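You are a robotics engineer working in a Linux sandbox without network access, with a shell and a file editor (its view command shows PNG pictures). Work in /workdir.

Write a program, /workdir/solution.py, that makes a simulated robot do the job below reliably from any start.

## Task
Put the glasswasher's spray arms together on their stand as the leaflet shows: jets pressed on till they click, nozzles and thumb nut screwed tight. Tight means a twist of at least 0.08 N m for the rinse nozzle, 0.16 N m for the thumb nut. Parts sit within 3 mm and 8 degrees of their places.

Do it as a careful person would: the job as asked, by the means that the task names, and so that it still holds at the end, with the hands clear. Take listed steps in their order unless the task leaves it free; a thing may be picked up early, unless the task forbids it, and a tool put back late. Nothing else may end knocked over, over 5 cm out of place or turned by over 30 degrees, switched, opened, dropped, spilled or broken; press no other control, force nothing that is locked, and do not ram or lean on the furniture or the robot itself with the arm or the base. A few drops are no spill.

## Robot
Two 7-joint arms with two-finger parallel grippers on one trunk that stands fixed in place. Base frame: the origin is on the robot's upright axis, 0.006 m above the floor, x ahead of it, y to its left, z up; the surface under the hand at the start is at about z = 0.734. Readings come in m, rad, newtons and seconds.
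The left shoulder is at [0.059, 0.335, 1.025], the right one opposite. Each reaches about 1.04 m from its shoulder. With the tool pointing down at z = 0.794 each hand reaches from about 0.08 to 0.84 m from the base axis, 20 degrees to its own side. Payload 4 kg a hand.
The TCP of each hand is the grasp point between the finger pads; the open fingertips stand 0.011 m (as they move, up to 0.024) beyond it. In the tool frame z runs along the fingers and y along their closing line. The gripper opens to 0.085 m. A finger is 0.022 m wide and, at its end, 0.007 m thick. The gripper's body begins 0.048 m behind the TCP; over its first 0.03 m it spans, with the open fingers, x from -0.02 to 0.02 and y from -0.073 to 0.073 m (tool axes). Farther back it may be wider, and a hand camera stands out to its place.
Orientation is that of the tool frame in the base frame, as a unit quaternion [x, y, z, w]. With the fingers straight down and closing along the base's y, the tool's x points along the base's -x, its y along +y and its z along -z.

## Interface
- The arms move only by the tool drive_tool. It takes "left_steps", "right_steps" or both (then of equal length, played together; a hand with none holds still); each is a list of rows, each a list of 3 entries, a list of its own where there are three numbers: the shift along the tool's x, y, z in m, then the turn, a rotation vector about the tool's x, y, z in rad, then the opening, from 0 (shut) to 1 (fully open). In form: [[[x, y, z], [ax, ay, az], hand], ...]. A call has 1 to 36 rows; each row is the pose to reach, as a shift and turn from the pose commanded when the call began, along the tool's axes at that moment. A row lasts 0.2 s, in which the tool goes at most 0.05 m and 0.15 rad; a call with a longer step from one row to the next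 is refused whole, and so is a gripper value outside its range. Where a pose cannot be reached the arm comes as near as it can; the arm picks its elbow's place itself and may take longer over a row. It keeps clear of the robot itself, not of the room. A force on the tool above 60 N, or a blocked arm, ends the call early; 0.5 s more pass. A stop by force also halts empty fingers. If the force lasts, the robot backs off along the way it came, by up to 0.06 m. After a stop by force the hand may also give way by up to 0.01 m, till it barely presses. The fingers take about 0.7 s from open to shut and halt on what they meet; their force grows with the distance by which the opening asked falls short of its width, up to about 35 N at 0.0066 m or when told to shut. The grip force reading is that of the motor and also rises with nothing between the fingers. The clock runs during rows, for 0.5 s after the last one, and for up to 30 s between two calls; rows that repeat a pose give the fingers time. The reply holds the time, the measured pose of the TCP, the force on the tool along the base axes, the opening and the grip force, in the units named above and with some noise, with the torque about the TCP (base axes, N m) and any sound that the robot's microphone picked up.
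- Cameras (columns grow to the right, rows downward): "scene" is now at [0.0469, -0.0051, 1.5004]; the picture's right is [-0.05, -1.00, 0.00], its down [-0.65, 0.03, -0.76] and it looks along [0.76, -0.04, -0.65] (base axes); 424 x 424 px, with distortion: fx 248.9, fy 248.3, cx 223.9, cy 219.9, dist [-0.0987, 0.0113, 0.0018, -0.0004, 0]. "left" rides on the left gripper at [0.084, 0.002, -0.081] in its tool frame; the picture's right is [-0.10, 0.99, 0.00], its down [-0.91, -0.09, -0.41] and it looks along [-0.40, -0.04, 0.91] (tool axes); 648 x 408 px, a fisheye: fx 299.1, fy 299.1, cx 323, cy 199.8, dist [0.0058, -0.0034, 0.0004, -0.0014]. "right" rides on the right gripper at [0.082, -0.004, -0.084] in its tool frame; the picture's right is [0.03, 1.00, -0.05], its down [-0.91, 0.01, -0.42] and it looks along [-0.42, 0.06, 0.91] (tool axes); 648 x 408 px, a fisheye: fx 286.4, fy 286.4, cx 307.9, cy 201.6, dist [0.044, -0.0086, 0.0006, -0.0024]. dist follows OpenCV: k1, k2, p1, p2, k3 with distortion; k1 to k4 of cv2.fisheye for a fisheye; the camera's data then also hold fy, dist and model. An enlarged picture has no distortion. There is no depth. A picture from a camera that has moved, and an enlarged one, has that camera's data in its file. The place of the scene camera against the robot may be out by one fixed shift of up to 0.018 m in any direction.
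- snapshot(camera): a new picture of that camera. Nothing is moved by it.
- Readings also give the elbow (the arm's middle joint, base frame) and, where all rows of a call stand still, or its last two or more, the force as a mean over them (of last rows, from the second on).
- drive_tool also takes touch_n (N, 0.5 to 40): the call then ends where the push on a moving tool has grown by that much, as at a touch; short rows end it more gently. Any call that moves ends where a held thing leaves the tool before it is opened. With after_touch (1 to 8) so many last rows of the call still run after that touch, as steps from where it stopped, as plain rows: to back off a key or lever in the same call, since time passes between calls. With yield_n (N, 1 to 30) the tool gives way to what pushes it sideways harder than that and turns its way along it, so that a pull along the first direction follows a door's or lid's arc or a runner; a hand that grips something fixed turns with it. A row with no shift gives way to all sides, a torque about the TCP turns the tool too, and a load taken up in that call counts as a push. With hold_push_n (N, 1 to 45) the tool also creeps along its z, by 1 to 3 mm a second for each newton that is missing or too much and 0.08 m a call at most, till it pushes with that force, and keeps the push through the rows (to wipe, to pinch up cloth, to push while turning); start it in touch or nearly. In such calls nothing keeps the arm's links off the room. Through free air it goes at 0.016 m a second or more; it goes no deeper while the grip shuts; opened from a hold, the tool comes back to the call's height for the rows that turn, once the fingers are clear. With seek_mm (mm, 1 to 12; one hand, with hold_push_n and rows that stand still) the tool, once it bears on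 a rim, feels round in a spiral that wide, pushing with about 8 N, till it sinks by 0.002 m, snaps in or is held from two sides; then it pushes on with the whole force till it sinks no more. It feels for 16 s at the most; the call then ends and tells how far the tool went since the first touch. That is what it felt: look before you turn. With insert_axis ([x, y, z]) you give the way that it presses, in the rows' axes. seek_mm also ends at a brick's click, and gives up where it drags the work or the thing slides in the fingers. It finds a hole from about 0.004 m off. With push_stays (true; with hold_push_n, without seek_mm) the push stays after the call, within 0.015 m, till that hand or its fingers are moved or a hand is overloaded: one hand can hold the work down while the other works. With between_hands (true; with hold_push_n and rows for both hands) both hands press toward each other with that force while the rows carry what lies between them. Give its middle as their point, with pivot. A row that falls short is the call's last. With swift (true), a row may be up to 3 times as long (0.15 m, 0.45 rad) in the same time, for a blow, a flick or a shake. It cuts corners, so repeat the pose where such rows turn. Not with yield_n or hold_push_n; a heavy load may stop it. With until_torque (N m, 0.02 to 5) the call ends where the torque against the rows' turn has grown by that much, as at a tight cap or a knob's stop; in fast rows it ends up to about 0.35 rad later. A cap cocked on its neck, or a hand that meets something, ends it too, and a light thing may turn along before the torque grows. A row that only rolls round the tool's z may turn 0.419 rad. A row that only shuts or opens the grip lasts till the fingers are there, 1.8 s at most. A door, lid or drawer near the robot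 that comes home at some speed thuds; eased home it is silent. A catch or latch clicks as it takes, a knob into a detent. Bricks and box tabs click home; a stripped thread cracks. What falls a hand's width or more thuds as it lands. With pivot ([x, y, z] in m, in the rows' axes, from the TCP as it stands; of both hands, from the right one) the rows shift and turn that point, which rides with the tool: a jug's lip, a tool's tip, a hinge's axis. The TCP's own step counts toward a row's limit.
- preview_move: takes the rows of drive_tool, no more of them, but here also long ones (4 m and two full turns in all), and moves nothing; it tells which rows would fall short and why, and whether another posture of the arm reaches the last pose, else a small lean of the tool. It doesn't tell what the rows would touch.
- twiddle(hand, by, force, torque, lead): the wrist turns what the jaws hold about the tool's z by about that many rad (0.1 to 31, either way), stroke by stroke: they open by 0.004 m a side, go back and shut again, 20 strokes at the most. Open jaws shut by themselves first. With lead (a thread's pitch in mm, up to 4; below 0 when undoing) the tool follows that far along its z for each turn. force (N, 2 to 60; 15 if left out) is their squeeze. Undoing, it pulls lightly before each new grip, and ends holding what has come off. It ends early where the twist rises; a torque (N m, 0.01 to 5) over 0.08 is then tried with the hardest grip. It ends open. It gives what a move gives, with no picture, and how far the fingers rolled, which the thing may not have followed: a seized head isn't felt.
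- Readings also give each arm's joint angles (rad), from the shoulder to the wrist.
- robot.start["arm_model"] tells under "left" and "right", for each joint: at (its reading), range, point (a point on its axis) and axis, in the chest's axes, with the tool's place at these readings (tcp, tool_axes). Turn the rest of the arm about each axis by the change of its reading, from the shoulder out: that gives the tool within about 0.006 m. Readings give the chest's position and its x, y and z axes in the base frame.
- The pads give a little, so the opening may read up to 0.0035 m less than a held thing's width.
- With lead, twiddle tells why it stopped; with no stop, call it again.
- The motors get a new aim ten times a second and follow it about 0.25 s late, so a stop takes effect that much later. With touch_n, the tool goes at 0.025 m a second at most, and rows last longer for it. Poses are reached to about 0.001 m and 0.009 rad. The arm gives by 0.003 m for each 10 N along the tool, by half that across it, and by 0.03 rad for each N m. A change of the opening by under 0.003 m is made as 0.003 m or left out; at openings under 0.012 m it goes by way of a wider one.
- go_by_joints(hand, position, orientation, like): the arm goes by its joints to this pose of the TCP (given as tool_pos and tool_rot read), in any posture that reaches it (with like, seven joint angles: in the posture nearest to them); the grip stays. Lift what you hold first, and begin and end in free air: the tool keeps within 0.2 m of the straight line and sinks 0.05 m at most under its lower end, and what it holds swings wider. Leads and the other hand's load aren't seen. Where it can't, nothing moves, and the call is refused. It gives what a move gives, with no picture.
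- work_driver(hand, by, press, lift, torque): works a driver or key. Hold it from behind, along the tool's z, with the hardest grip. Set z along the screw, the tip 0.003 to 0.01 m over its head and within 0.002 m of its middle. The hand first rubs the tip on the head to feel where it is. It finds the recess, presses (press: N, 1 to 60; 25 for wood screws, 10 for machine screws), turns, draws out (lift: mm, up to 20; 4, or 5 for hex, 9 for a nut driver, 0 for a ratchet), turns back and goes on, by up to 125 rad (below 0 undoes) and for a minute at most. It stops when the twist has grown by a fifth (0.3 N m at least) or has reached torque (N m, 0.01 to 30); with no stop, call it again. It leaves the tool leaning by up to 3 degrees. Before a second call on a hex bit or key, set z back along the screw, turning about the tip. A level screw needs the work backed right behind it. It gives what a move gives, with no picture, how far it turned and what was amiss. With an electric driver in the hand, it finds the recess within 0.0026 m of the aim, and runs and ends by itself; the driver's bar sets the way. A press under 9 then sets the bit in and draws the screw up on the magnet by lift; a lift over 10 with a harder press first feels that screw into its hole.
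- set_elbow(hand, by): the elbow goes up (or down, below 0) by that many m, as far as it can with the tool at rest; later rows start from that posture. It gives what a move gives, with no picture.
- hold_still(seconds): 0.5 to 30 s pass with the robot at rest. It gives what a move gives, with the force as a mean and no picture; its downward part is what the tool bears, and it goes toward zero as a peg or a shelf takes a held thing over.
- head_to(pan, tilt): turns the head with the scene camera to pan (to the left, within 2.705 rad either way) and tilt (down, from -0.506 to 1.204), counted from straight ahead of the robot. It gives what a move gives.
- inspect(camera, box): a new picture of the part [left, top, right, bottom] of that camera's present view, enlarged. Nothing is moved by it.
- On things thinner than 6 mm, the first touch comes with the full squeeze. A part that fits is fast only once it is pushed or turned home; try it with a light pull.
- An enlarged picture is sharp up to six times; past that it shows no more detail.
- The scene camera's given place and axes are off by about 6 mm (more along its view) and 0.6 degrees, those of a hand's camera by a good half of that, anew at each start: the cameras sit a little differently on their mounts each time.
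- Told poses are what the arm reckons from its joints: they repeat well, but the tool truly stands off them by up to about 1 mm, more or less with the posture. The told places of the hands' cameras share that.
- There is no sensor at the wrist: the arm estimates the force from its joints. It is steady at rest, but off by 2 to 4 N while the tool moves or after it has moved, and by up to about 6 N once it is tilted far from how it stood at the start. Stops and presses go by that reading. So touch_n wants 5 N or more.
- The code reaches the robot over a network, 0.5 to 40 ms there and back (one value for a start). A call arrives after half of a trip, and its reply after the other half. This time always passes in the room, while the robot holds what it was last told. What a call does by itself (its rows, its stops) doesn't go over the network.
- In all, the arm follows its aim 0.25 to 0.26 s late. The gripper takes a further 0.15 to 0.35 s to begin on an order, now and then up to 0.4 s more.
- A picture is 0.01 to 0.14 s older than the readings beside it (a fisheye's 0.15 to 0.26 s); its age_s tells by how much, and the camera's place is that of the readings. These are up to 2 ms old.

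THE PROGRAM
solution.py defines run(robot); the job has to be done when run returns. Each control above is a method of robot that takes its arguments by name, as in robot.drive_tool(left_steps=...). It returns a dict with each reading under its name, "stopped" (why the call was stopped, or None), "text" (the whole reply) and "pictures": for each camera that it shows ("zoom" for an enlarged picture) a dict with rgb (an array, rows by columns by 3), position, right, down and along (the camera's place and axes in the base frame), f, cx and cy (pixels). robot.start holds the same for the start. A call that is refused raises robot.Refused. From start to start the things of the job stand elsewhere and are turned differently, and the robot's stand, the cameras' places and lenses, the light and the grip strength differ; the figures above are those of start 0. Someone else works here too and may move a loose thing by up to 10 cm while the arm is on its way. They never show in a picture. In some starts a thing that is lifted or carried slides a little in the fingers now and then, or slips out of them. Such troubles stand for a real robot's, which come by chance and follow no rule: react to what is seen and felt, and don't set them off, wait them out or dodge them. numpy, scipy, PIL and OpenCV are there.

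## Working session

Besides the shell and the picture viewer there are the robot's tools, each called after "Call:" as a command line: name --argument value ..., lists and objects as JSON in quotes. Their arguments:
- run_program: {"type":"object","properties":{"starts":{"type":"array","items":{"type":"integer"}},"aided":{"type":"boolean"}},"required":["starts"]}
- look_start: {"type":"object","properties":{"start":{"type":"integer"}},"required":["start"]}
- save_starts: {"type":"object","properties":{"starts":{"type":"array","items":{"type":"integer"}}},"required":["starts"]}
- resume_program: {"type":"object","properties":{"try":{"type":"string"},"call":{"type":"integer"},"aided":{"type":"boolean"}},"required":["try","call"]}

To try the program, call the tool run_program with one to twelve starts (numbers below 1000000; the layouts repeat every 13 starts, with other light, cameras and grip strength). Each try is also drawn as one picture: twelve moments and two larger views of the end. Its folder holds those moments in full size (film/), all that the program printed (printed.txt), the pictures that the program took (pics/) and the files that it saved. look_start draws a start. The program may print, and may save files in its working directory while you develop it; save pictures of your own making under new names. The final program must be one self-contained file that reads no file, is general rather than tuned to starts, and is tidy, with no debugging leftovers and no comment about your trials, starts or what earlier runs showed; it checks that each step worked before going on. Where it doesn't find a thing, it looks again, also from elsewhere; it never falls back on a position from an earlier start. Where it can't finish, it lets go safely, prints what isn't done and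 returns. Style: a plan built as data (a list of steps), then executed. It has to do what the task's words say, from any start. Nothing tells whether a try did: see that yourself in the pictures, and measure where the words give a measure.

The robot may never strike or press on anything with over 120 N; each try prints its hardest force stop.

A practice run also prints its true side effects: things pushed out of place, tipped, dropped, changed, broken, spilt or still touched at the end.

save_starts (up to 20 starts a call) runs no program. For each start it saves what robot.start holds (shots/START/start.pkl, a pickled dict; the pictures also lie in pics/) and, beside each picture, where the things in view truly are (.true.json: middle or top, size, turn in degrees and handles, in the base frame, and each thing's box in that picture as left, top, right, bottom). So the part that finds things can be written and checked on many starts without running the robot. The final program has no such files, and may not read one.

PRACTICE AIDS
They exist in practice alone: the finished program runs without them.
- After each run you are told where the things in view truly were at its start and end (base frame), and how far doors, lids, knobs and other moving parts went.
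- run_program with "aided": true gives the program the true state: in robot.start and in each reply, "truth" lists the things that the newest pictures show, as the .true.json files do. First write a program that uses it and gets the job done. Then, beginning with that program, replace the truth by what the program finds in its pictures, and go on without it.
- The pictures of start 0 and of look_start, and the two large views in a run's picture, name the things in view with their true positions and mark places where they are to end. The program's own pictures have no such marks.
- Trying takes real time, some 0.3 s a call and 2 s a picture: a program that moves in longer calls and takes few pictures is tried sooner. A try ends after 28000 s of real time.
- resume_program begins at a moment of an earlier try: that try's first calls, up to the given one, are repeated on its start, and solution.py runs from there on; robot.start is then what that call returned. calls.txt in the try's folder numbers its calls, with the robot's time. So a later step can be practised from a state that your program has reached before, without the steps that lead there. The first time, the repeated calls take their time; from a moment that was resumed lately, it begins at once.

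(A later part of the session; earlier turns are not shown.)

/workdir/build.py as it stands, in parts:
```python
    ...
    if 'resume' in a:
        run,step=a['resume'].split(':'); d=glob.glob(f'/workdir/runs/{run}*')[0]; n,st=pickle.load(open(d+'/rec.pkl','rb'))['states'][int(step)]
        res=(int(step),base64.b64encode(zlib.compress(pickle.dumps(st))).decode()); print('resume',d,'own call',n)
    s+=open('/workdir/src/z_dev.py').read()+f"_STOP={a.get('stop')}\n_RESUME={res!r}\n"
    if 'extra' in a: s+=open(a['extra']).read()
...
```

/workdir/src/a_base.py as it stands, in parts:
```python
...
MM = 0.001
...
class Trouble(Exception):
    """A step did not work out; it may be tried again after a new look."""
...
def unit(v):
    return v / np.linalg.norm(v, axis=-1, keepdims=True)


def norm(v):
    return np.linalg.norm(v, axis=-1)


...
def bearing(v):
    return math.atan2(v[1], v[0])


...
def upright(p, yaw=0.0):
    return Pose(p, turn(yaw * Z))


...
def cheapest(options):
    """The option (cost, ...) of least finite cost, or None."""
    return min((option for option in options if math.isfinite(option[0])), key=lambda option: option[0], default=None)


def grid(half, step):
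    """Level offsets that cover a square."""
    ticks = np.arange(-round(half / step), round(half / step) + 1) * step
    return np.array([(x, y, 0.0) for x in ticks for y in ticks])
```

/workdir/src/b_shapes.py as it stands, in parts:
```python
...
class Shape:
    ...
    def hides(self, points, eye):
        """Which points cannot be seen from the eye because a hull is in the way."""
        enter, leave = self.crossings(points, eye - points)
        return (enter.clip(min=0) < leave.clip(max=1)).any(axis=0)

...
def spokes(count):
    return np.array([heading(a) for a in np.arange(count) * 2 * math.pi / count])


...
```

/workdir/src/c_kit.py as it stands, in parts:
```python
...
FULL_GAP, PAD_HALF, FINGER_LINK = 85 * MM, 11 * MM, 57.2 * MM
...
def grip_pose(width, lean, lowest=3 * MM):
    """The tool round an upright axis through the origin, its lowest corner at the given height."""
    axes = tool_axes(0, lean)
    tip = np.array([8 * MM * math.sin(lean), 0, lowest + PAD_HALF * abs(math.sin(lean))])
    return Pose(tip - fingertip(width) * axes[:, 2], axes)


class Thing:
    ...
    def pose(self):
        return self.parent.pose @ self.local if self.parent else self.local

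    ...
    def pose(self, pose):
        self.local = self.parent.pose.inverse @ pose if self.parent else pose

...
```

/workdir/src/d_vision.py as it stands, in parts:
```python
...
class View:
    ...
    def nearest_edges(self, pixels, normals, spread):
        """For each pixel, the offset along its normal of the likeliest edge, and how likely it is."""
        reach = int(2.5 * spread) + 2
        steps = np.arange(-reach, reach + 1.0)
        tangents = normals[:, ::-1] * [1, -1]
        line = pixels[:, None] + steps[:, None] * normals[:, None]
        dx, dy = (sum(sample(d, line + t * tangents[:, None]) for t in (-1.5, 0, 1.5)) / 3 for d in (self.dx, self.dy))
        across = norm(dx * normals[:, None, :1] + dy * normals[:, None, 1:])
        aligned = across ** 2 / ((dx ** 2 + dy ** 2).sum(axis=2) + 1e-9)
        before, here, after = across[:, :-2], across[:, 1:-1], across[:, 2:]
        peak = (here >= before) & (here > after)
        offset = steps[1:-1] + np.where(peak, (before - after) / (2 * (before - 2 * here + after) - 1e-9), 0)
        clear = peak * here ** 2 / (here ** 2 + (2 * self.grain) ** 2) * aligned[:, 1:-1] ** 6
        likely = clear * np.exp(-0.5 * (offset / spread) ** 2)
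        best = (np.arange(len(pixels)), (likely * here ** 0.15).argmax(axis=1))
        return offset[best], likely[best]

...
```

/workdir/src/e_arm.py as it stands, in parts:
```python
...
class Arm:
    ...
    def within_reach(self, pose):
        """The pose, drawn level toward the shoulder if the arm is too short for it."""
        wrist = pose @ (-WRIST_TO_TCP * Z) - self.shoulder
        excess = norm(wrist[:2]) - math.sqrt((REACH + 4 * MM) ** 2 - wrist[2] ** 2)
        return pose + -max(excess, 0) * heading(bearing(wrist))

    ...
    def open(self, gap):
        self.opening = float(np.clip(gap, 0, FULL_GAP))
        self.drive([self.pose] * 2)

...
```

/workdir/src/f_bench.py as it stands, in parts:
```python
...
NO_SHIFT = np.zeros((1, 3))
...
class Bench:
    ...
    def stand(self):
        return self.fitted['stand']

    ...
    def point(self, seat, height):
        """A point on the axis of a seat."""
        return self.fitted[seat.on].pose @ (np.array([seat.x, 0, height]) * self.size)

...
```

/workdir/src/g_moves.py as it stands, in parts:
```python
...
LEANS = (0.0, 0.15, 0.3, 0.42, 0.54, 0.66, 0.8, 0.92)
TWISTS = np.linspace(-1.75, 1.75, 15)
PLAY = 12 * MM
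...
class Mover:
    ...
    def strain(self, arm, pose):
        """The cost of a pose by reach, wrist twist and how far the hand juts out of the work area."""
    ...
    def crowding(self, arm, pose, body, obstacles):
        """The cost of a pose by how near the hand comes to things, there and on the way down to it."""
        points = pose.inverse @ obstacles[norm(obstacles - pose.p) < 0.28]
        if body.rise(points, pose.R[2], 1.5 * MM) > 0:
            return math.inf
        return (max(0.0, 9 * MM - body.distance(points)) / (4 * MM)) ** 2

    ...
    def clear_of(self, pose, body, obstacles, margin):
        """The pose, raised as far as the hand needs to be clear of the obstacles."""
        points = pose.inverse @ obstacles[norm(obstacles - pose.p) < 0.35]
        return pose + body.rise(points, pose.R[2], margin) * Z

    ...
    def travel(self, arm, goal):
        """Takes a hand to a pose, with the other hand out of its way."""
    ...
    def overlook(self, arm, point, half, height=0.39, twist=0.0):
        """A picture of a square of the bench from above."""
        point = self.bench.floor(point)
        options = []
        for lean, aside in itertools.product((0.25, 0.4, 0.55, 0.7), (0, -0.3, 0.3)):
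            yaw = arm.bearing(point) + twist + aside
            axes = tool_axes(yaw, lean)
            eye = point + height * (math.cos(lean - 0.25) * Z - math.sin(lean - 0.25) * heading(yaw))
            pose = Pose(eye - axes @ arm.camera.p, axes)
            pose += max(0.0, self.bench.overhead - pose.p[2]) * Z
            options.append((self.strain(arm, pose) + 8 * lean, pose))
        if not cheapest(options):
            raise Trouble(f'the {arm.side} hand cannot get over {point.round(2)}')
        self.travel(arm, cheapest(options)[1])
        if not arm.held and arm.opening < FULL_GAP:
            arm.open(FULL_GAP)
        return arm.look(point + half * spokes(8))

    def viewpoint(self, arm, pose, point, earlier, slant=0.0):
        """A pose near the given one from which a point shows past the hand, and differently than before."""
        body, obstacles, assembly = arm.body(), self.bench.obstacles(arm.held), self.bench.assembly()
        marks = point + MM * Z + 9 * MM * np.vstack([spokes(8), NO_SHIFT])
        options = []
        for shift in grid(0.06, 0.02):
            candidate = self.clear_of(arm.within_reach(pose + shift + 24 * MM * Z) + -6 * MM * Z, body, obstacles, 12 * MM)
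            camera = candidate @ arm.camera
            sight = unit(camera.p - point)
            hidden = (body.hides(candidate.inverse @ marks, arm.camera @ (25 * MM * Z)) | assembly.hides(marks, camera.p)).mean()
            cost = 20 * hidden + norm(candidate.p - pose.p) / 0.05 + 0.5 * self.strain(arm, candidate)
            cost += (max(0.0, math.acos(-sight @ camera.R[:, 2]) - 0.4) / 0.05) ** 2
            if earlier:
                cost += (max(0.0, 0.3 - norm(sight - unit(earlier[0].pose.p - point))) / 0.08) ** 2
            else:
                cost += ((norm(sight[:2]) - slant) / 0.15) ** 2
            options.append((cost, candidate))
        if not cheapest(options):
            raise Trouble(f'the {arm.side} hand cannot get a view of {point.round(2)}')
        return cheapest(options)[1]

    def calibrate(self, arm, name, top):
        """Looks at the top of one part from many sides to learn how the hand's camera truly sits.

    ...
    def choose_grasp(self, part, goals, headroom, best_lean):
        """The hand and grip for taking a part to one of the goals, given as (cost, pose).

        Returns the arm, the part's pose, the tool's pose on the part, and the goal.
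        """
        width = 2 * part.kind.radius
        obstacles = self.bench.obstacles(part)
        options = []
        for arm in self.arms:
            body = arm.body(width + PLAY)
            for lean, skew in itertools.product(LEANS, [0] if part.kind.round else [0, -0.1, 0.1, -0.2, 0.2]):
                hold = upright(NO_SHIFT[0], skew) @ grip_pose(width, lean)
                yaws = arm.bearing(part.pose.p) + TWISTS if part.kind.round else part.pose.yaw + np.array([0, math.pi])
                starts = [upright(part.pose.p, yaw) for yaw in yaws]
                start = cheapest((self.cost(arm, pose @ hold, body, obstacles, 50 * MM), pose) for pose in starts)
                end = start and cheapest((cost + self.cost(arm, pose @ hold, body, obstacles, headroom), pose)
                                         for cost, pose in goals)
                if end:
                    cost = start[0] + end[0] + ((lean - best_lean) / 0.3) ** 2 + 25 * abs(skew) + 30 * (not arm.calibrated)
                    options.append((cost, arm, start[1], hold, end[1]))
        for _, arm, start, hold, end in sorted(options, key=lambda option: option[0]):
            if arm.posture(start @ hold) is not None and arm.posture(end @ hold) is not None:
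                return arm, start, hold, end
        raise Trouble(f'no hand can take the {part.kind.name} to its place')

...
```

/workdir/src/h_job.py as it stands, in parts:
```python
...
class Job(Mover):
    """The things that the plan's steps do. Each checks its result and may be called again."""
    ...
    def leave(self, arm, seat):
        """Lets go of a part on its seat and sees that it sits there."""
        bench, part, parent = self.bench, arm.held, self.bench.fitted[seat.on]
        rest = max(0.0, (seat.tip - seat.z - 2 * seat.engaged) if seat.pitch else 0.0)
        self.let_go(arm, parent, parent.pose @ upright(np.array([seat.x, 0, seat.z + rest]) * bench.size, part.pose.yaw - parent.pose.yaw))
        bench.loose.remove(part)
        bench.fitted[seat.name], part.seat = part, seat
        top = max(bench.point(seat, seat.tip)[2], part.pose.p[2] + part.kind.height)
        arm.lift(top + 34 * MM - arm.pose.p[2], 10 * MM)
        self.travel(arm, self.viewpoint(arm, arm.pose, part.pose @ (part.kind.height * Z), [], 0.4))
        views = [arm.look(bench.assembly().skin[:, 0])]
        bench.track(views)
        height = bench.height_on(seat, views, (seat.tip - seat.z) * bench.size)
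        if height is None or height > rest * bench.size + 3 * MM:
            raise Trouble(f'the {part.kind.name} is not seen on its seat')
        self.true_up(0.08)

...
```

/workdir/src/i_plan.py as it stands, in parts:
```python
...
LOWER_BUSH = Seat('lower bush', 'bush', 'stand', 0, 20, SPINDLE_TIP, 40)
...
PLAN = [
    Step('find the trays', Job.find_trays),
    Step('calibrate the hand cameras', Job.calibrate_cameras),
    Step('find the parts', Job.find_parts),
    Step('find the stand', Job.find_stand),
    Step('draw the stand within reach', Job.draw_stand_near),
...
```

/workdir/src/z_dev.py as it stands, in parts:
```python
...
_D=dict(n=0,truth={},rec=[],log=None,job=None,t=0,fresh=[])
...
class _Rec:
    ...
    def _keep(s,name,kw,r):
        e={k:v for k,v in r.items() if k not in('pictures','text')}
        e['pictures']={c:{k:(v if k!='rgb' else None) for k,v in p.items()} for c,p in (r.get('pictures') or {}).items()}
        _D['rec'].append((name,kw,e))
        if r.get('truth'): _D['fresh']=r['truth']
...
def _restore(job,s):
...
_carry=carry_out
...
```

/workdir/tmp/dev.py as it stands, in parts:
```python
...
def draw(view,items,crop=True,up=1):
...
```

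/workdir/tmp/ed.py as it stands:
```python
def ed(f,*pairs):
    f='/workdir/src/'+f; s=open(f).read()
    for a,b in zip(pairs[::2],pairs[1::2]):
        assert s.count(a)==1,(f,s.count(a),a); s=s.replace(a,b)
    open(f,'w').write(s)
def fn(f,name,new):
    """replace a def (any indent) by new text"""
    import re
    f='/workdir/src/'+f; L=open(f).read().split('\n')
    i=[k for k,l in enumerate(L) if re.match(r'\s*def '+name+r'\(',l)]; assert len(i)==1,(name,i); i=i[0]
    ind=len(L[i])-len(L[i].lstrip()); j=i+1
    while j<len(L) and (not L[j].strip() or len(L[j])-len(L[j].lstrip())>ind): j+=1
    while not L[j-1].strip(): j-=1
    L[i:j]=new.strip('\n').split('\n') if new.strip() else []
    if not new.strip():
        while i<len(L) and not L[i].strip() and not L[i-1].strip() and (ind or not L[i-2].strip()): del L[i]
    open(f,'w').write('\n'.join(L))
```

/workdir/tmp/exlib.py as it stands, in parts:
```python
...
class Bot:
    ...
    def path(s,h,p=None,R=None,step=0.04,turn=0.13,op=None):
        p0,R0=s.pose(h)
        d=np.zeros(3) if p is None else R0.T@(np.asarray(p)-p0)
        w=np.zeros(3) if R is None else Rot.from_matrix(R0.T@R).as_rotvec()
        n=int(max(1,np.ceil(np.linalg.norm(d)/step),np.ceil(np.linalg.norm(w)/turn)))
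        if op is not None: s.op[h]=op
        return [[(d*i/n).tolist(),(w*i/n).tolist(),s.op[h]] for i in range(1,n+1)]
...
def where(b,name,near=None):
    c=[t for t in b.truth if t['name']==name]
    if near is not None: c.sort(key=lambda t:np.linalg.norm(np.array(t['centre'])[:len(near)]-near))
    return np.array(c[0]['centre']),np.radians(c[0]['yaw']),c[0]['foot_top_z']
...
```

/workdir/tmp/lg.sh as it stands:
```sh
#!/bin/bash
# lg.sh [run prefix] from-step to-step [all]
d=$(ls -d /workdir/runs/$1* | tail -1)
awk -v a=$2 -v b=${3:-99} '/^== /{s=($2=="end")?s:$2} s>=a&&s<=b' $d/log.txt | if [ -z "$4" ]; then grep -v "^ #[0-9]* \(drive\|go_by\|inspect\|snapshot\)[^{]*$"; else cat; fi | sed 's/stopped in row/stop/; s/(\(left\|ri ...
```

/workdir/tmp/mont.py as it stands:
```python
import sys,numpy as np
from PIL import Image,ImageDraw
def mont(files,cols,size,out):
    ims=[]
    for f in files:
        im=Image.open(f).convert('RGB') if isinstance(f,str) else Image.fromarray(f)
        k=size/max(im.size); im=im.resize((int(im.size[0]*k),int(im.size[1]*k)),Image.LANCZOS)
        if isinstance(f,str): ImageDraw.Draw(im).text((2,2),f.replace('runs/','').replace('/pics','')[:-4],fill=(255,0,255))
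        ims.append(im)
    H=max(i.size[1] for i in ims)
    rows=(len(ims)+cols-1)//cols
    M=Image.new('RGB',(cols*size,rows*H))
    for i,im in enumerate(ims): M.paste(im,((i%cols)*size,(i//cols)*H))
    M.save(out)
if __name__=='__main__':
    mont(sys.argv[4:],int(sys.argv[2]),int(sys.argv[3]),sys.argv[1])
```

Call:
resume_program --try "018_start0" --call 70 --aided true

```text
start 0: the program ran to its end; ended at 218 s after 39 calls; force stops 0; side effects: none; picture: runs/020_start0/film.png
truly, at the start (base frame, m): spindle stand middle [0.729, -0.067, 0.806], turned -69.0 degrees; bearing bush middle [0.573, -0.329, 0.745], turned -89.0 degrees; wash arm middle [0.743, 0.354, 0.752], turned -10.0 degrees; spacer sleeve middle [0.744, -0.363, 0.754], turned 157.0 degrees; rinse arm middle [0.677, -0.484, 0.749], turned -16.0 degrees; bearing bush middle [0.548, -0.384, 0.745], turned 11.0 degrees; wash jet middle [0.791, 0.259, 0.747], turned 75.0 degrees; wash jet middle [0.689, 0.273, 0.747], turned -137.0 degrees; wash jet middle [0.675, 0.203, 0.747], turned 87.0 degrees; wash jet middle [0.776, 0.178, 0.747], turned 176.0 degrees; rinse nozzle middle [0.655, -0.345, 0.749], turned 145.0 degrees; rinse nozzle middle [0.632, -0.388, 0.749], turned -6.0 degrees; thumb nut middle [0.718, -0.422, 0.748], turned -159.0 degrees; parts tray middle [0.673, -0.405, 0.741], turned -95.0 degrees; parts tray middle [0.736, 0.269, 0.741], turned -93.0 degrees
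truly, at the end (base frame, m): spindle stand middle [0.601, -0.092, 0.806], turned -70.0 degrees; bearing bush middle [0.6, -0.092, 0.763], turned -64.0 degrees; wash arm middle [0.743, 0.354, 0.752], turned -10.0 degrees; spacer sleeve middle [0.744, -0.363, 0.754], turned 157.0 degrees; rinse arm middle [0.677, -0.484, 0.749], turned -16.0 degrees; bearing bush middle [0.548, -0.384, 0.745], turned 11.0 degrees; wash jet middle [0.689, 0.273, 0.747], turned -137.0 degrees; wash jet middle [0.675, 0.203, 0.747], turned 87.0 degrees; rinse nozzle middle [0.655, -0.345, 0.749], turned 145.0 degrees; rinse nozzle middle [0.632, -0.388, 0.749], turned -6.0 degrees; thumb nut middle [0.718, -0.422, 0.748], turned -159.0 degrees; parts tray middle [0.736, 0.269, 0.741], turned -93.0 degrees; parts tray middle [0.673, -0.405, 0.741], turned -95.0 degrees
put on the lower bush: the bush is not seen on its seat
CRASH
```

```bash
cd /workdir && tmp/lg.sh 0 4
```

```text
== 4 draw the stand within reach (call 2, t 0, cpu 0, wall 1)
 search track [0.70 0.69]
 track [728.1 -66.5 734.2] 111.2 stand err[-0.9 0.5 0.8] yaw 0.2 tilt 0.0/0
 #7 drive r n=36 t=144 p=[727.5 -66.5 812.6] F=[-1 0 3] gap=26.7 q3=-0.09 q4=1.55 q7=0.3 {'touch_n': 8} 
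 #8 drive r n=1 t=145 p=[727.9 -66.3 810.1] F=[-1 1 4] gap=26.7 q3=-0.09 q4=1.55 q7=0.3 {'touch_n': 8} 
 search track [0.63 0.62]
 track [599.2 -91.4 734.1] 109.7 stand err[-1.8 0.6 0.7] yaw -0.3 tilt 0.0/0
== 5 put on the lower bush (call 16, t 164, cpu 2, wall 27)
 choose_grasp left lean 0.66 twist -0.25->-0.04 stretch 0.644->0.486
 search check_loose [0.82 0.60]
 check_loose bush err[0.2 -0.5 0.6] tilt 0.0/0
 #23 drive l n=8 t=178 p=[569.5 -321.1 766.4] F=[0 1 0] gap=46.4 q3=-0.01 q4=1.00 q7=0.8 {'touch_n': 8} 
 search check_held [0.78 0.78 0.78 0.78]
 check_held 0.78 d[-0.1 0.4 0.2] r[-0.0 0.1 0.0] bush err[0.5 0.8 0.5] tilt 0.1/0
 search track [0.70 0.70]
 track [600.8 -92.1 734.0] 110.1 stand err[-0.2 -0.1 0.6] yaw 0.1 tilt 0.0/0
 search check_held [0.78 0.78 0.78 0.78]
 check_held 0.78 d[0.1 -0.1 0.1] r[0.0 0.1 -0.0] bush err[0.8 0.5 -0.1] tilt 0.2/0
 search track [0.66 0.65]
 track [601.0 -92.2 734.2] 109.0 stand err[-0.0 -0.2 0.8] yaw -1.0 tilt 0.0/0
 sight [601.0 -92.2 879.1] moved [0.0 0.0 -0.2]
 #33 drive l n=36 t=200 p=[593.5 -86.5 855.7] F=[-1 -1 0] gap=34.0 q3=-0.01 q4=1.70 q7=0.6 {'touch_n': 7} 
 #34 drive l n=36 t=208 p=[593.8 -85.8 802.3] F=[1 0 1] gap=34.0 q3=-0.13 q4=1.71 q7=0.7 {'touch_n': 7} 
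 #35 drive l n=12 t=211 p=[594.0 -85.8 784.3] F=[-1 -1 1] gap=34.0 q3=-0.16 q4=1.71 q7=0.7 {'touch_n': 7} 
 search track [0.65 0.65]
 track [600.5 -91.6 734.2] 109.5 stand err[-0.5 0.4 0.8] yaw -0.5 tilt 0.0/0
 search height_on [0.63 0.63 0.60]
 height_on (np.float64(4.0), 'bush err[0.5 0.4 0.0] tilt 0.0/0')
!! put on the lower bush: the bush is not seen on its seat
ost recent call last):
 File "solution.py", line 1660, in run
 try: _run(_Rec(robot))
 ~~~~^^^^^^^^^^^^^
 File "solution.py", line 1563, in run
 left = list(itertools.dropwhile(lambda step: carry_out(job, step), PLAN))
 File "solution.py", line 1563, in <lambda>
 left = list(itertools.dropwhile(lambda step: carry_out(job, step), PLAN))
 ~~~~~~~~~^^^^^^^^^^^
 File "solution.py", line 1656, in carry_out
 return _carry(job,step)
 File "solution.py", line 1557, in carry_out
 job.recover()
 ~~~~~~~~~~~^^
 File "solution.py", line 1512, in recover
 raise RuntimeError('no recovery yet')
RuntimeError: no recovery yet

== end (call 39, t 218, cpu 3, wall 72)
```

```bash
cd /workdir && ls runs/020_start0/pics | grep png | tr '\n' ' '; head -3 runs/020_start0/calls.txt; tail -1 runs/020_start0/calls.txt
cat > tmp/replay.py <<'E'
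"""exec after setting RUN; gives replay(hooks) which reruns the current src on recorded replies"""
exec(open('/workdir/tmp/dev.py').read())
exec(compile(open('/workdir/src/z_dev.py').read(),'z_dev','exec'))
import builtins,io,os
print=builtins.print
from PIL import Image
class Done(BaseException): pass
class Fake:
    class Refused(Exception): pass
    def __init__(s,run,skip=0):
        s.d=sorted(glob.glob(f'/workdir/runs/{run}*'))[-1]; s.data=pickle.load(open(s.d+'/rec.pkl','rb')); s.rec=s.data['rec']
        files=sorted(glob.glob(s.d+'/pics/*.png'),key=lambda f:int(os.path.basename(f).split('_')[0])); s.files={}
        n0=len(s.rec[0][2]['pictures']); 
        for f in files[:n0]: s.files[0,f.split('_')[-1][:-4]]=f
        it=iter(files[n0:])
        for i,(n,kw,e) in enumerate(s.rec):
            if i and not isinstance(e,str):
                for c in e['pictures']: s.files[i,c]=next(it,None)
        s.start=s.get(0); s.i=0
    def get(s,i):
        e=dict(s.rec[i][2]); e['pictures']={c:dict(p,rgb=np.array(Image.open(s.files[i,c]).convert('RGB'))) for c,p in e['pictures'].items()}; return e
    def __getattr__(s,name):
        def f(**kw):
            s.i+=1
            if s.i>=len(s.rec) or s.rec[s.i][0]!=name: print('replay diverges at',s.i,name,s.i<len(s.rec) and s.rec[s.i][0]); raise Done
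            if isinstance(s.rec[s.i][2],str): raise s.Refused(s.rec[s.i][2])
            return s.get(s.i)
        return f
def job_at(run,step):
    f=Fake(run); r=_Rec(f); job=Job(r); n,st=f.data['states'][step]; _restore(job,st); f.i=_D['n']=n
    job.link.readings=[e for _,_,e in f.rec[:n+1] if not isinstance(e,str) and 't' in e][-1]; job.fake=f
    return job
CALLS=[]
_s2=search
def search(views,shape,*a,**k):
    r=_s2(views,shape,*a,**k); CALLS.append(dict(n=_D['n'],who=sys._getframe(1).f_code.co_name,views=views,shape=shape,a=a,k=k,r=r)); return r
def replay(run,step,last=None,log=False):
    job=job_at(run,step); _D['log']=sys.stdout if log else None
    try:
        for i in range(step,(last or step)+1): _carry(job,PLAN[i])
    except (Done,RuntimeError): pass
    return job
def show(calls,cols=3,size=500,k=1,up=2):
    mont([draw(v,[(c['shape'],p) for _,p in c['r'][:k]],up=up) for c in calls for v in c['views']],cols,size,'/workdir/tmp/a.png')
E
python3 - <<'E'
exec(open('/workdir/tmp/replay.py').read())
job=replay('020',5)
print([(c['n'],c['who']) for c in CALLS])
show([CALLS[3],CALLS[-2],CALLS[-1]])
E
```

```text
089_zoom.png 090_right.png 091_left.png 094_zoom.png 109_zoom.png 115_zoom.png 122_zoom.png 124_zoom.png 136_zoom.png 1 0.1 s snapshot
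2 8.4 s go_by_joints
3 16.4 s go_by_joints
109 217.6 s inspect
put on the lower bush: the bush is not seen on its seat
[(21, 'check_loose'), (27, 'check_held'), (27, 'track'), (29, 'check_held'), (29, 'track'), (39, 'track'), (39, 'height_on')]
```

View /workdir/tmp/a.png

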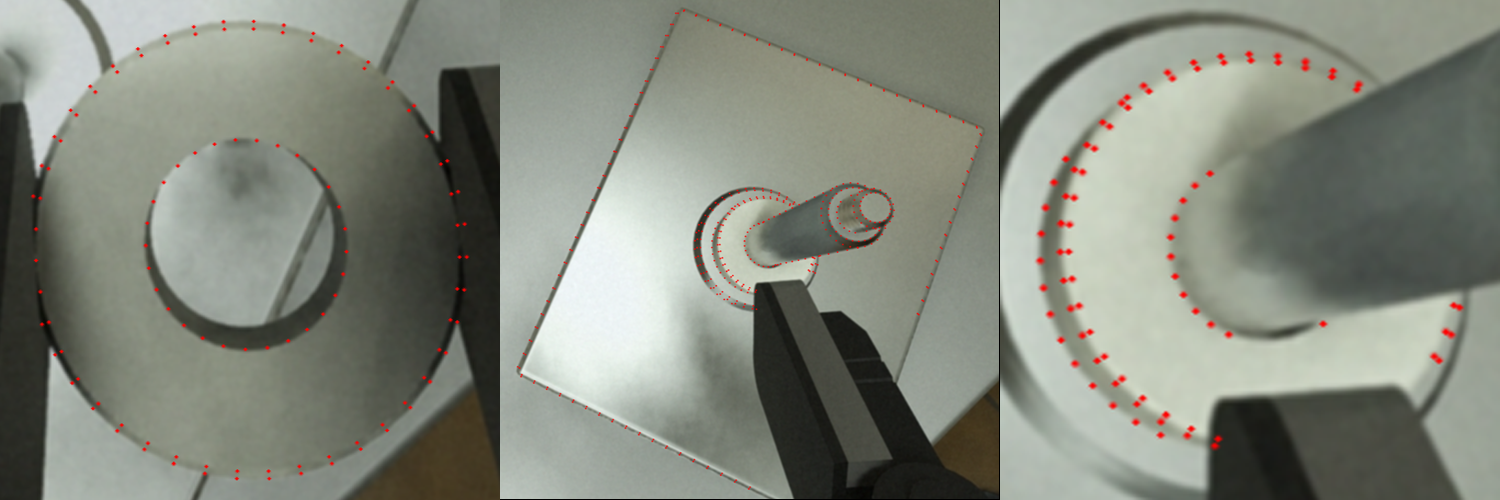

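```bash
cd /workdir && python3 - <<'E'
exec(open('/workdir/tmp/ed.py').read())
ed('d_vision.py','''        reach = int(2.5 * spread) + 2
''','''        reach = int(2.5 * spread) + 4
''','''        before, here, after = across[:, :-2], across[:, 1:-1], across[:, 2:]
        peak = (here >= before) & (here > after)
        offset = steps[1:-1] + np.where(peak, (before - after) / (2 * (before - 2 * here + after) - 1e-9), 0)
        clear = peak * here ** 2 / (here ** 2 + (2 * self.grain) ** 2) * aligned[:, 1:-1] ** 6
''','''        before, here, after = across[:, 2:-4], across[:, 3:-3], across[:, 4:-2]
        peak = (here >= before) & (here > after)
        offset = steps[3:-3] + peak * (before - after) / np.minimum(2 * (before - 2 * here + after), -1e-6)
        sharp = (here - np.minimum(across[:, :-6], across[:, 6:])).clip(min=0) ** 2
        clear = peak * sharp / (sharp + (2 * self.grain) ** 2) * aligned[:, 3:-3] ** 6
''')
fn('g_moves.py','viewpoint','''
    def viewpoint(self, arm, pose, point, earlier, slant=0.0):
        """A pose near the given one from which a point shows past the hand, and differently than before."""
        body, obstacles, assembly = arm.body(), self.bench.obstacles(arm.held), self.bench.assembly()
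        marks = point + MM * Z + 9 * MM * np.vstack([spokes(8), NO_SHIFT])
        marks = marks[~assembly.hides(marks, point + Z)]
        options = []
        for shift in grid(0.06, 0.02) * (1 + 2 * slant):
            candidate = self.clear_of(arm.within_reach(pose + shift + 24 * MM * Z) + -6 * MM * Z, body, obstacles, 12 * MM)
            camera = candidate @ arm.camera
            sight = unit(camera.p - point)
            hidden = (body.hides(candidate.inverse @ marks, arm.camera @ (25 * MM * Z)) | assembly.hides(marks, camera.p)).mean()
            cost = 20 * hidden + norm(candidate.p - pose.p) / 0.05 + 0.5 * self.strain(arm, candidate)
            cost += (max(0.0, math.acos(-sight @ camera.R[:, 2]) - 0.4) / 0.05) ** 2
            if earlier:
                cost += (max(0.0, 0.3 - norm(sight - unit(earlier[0].pose.p - point))) / 0.08) ** 2
            else:
                cost += ((norm(sight[:2]) - slant) / (0.05 if slant else 0.15)) ** 2
            options.append((cost, candidate))
        if not cheapest(options):
            raise Trouble(f'the {arm.side} hand cannot get a view of {point.round(2)}')
        return cheapest(options)[1]
''')
ed('g_moves.py','''                    cost = start[0] + end[0] + ((lean - best_lean) / 0.3) ** 2 + 25 * abs(skew) + 30 * (not arm.calibrated)
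''','''                    cost = start[0] + end[0] + ((lean - best_lean) / 0.3) ** 2 + 25 * abs(skew) + 30 * (not arm.calibrated)
                    cost += 10 * norm(part.pose.p - arm.shoulder)
''')
ed('h_job.py','''        self.travel(arm, self.viewpoint(arm, arm.pose, part.pose @ (part.kind.height * Z), [], 0.4))
''','''        arm.open(FULL_GAP)
        self.travel(arm, self.viewpoint(arm, arm.pose, part.pose @ (part.kind.height * Z), [], 0.45))
''')
E
python3 - <<'E' | grep -v "^ #" | cut -c1-250
exec(open('/workdir/tmp/replay.py').read())
replay('018',2,3,log=True); 
job=job_at('020',5)
b=job.bench; part=min((p for p in b.loose if p.kind.name=='bush'),key=lambda p:norm(p.pose.p-b.stand.pose.p)); arm=job.arms[0]; w=2*part.kind.radius; body=arm.body(w+PLAY); ob=b.obstacles(part)
for lean in LEANS[2:7]:
    for pos in (part.pose.p,b.point(LOWER_BUSH,20)):
        P=[upright(pos,arm.bearing(pos)+t)@grip_pose(w,lean) for t in TWISTS[3:-3]]
        print(lean,np.round([job.strain(arm,p) for p in P],1),np.round([job.crowding(arm,p,body,ob) for p in P],1))
E
```

```text
    outline_tray [674 -405 749] [340 248]
      search search [0.08 0.08 0.07 0.03]
      search search [0.03 0.03]
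      search search [0.03 0.03]
      search search [0.03 0.03]
      search search [0.02 0.02]
    candidates blue r=27 0.03 0.03 0.03 0.02
      search search [0.81 0.37 0.32 0.29]
      search search [0.51 0.35]
      search search [0.14 0.13]
      search search [0.11 0.11]
      search search [0.14 0.12]
    candidates steel r=19 0.51 0.14 0.14 0.11
      search search [0.77 0.74 0.30 0.09 0.08]
    candidates white r=17 0.77 0.74 0.30 0.09 0.08
      search search [0.80 0.15 0.13 0.12]
    candidates black r=13 0.80 0.15 0.13 0.12
      search search [0.69 0.30 0.11 0.11]
    candidates black r=18 0.69 0.30 0.11 0.11
      search search [0.47 0.34 0.19 0.15 0.09 0.08 0.00]
    candidates yellow r=10 0.47 0.34 0.19 0.15 0.09 0.08 0.00
      search search [0.74 0.71 0.17 0.16 0.12]
    candidates brass r=11 0.74 0.71 0.17 0.16 0.12
    take_stock sleeve[0.9 0.9 -0.4] bush[0.2 0.5 0.5] nozzle[0.4 0.6 -0.3] bush[-0.2 1.1 0.6] nozzle[0.0 1.0 -0.3] nut[0.2 0.7 0.1] rinse arm[-0.4 0.2 0.4] yaw -0.0
    outline_tray [738 269 749] [342 250]
      search search [0.74 0.12 0.09 0.08]
      search search [0.53 0.53]
      search search [0.07 0.06]
      search search [0.08 0.08]
      search search [0.05 0.04]
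    candidates blue r=27 0.53 0.08 0.07 0.05
      search search [0.69 0.67 0.66 0.63 0.04 0.03 0.03]
    candidates yellow r=10 0.69 0.67 0.66 0.63 0.04 0.03 0.03
    take_stock sleeve[0.9 0.9 -0.4] bush[0.2 0.5 0.5] nozzle[0.4 0.6 -0.3] bush[-0.2 1.1 0.6] nozzle[0.0 1.0 -0.3] nut[0.2 0.7 0.1] rinse arm[-0.4 0.2 0.4] yaw -0.0 jet[-0.1 -0.4 0.4] jet[0.5 -0.1 0.5] jet[-0.2 -0.2 0.4] jet[0.5 -0.5 0.5] wash arm[0.
      search search [0.74 0.10 0.10 0.08 0.07]
      search search [0.70 0.70]
      search search [0.07 0.06]
      search search [0.24 0.10]
      search search [0.07 0.05]
      search search [0.16 0.15]
    candidates None r=22 0.70 0.24 0.16 0.07 0.07
    find_stand stand err[-0.2 0.5 0.3] yaw -0.8 tilt 0.0/0
0.3 [0.6 0.3 0.2 0.  0.  0.  0.2 0.3 0.6] [0.  0.  0.  0.2 1.1 0.2 0.  0.  0. ]
0.3 [0.6 0.3 0.2 0.  0.  0.  0.2 0.3 0.6] [inf inf inf inf inf inf inf inf inf]
0.42 [0.6 0.3 0.2 0.  0.  0.  0.2 0.3 0.6] [0.  0.  0.  0.5 1.1 0.3 0.  0.  0. ]
0.42 [0.6 0.3 0.2 0.  0.  0.  0.2 0.3 0.6] [inf inf inf inf inf inf inf inf inf]
0.54 [0.6 0.3 0.2 0.  0.  0.  0.2 0.4 1.4] [0.  0.  0.  1.  1.4 0.6 0.  0.  0. ]
0.54 [0.6 0.3 0.2 0.  0.  0.  0.2 0.3 0.6] [2.6 2.6 2.6 2.6 2.6 2.6 2.6 2.6 2.6]
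0.66 [0.6 0.3 0.2 0.  0.  0.  0.2 1.5 3.9] [0.  0.  0.  1.7 2.3 1.  0.  0.  0. ]
0.66 [0.6 0.3 0.2 0.  0.  0.  0.2 0.3 0.6] [0.8 1.  0.6 1.1 0.5 1.3 0.4 1.5 0.4]
0.8 [0.6 0.3 0.2 inf inf inf 0.4 3.9 8.2] [0.  0.  0.  2.  inf 1.9 0.3 0.  0. ]
0.8 [0.6 0.3 0.2 0.  0.  0.  0.2 0.3 0.6] [1.6 1.6 1.4 1.4 1.2 1.2 1.  1.  0.8]
```

```bash
cd /workdir && wc -l src/*.py && cat build.py
```

```text
  109 src/a_base.py
  160 src/b_shapes.py
  108 src/c_kit.py
  214 src/d_vision.py
  174 src/e_arm.py
  181 src/f_bench.py
  272 src/g_moves.py
  300 src/h_job.py
   51 src/i_plan.py
   99 src/z_dev.py
 1668 total
#!/usr/bin/env python3
"""build.py [final] [stop=N] [resume=RUN:STEP] [extra=file]"""
import glob,sys,pickle,base64,zlib
a=dict(x.split('=') if '=' in x else (x,1) for x in sys.argv[1:])
s=''.join(open(f).read() for f in sorted(glob.glob('/workdir/src/[a-y]_*.py')))
if 'final' not in a:
    res=None
    if 'resume' in a:
        run,step=a['resume'].split(':'); d=glob.glob(f'/workdir/runs/{run}*')[0]; n,st=pickle.load(open(d+'/rec.pkl','rb'))['states'][int(step)]
        res=(int(step),base64.b64encode(zlib.compress(pickle.dumps(st))).decode()); print('resume',d,'own call',n)
    s+=open('/workdir/src/z_dev.py').read()+f"_STOP={a.get('stop')}\n_RESUME={res!r}\n"
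    if 'extra' in a: s+=open(a['extra']).read()
open('/workdir/solution.py','w').write(s); compile(s,'solution.py','exec'); print(len(s.split('\n')),'lines')
```

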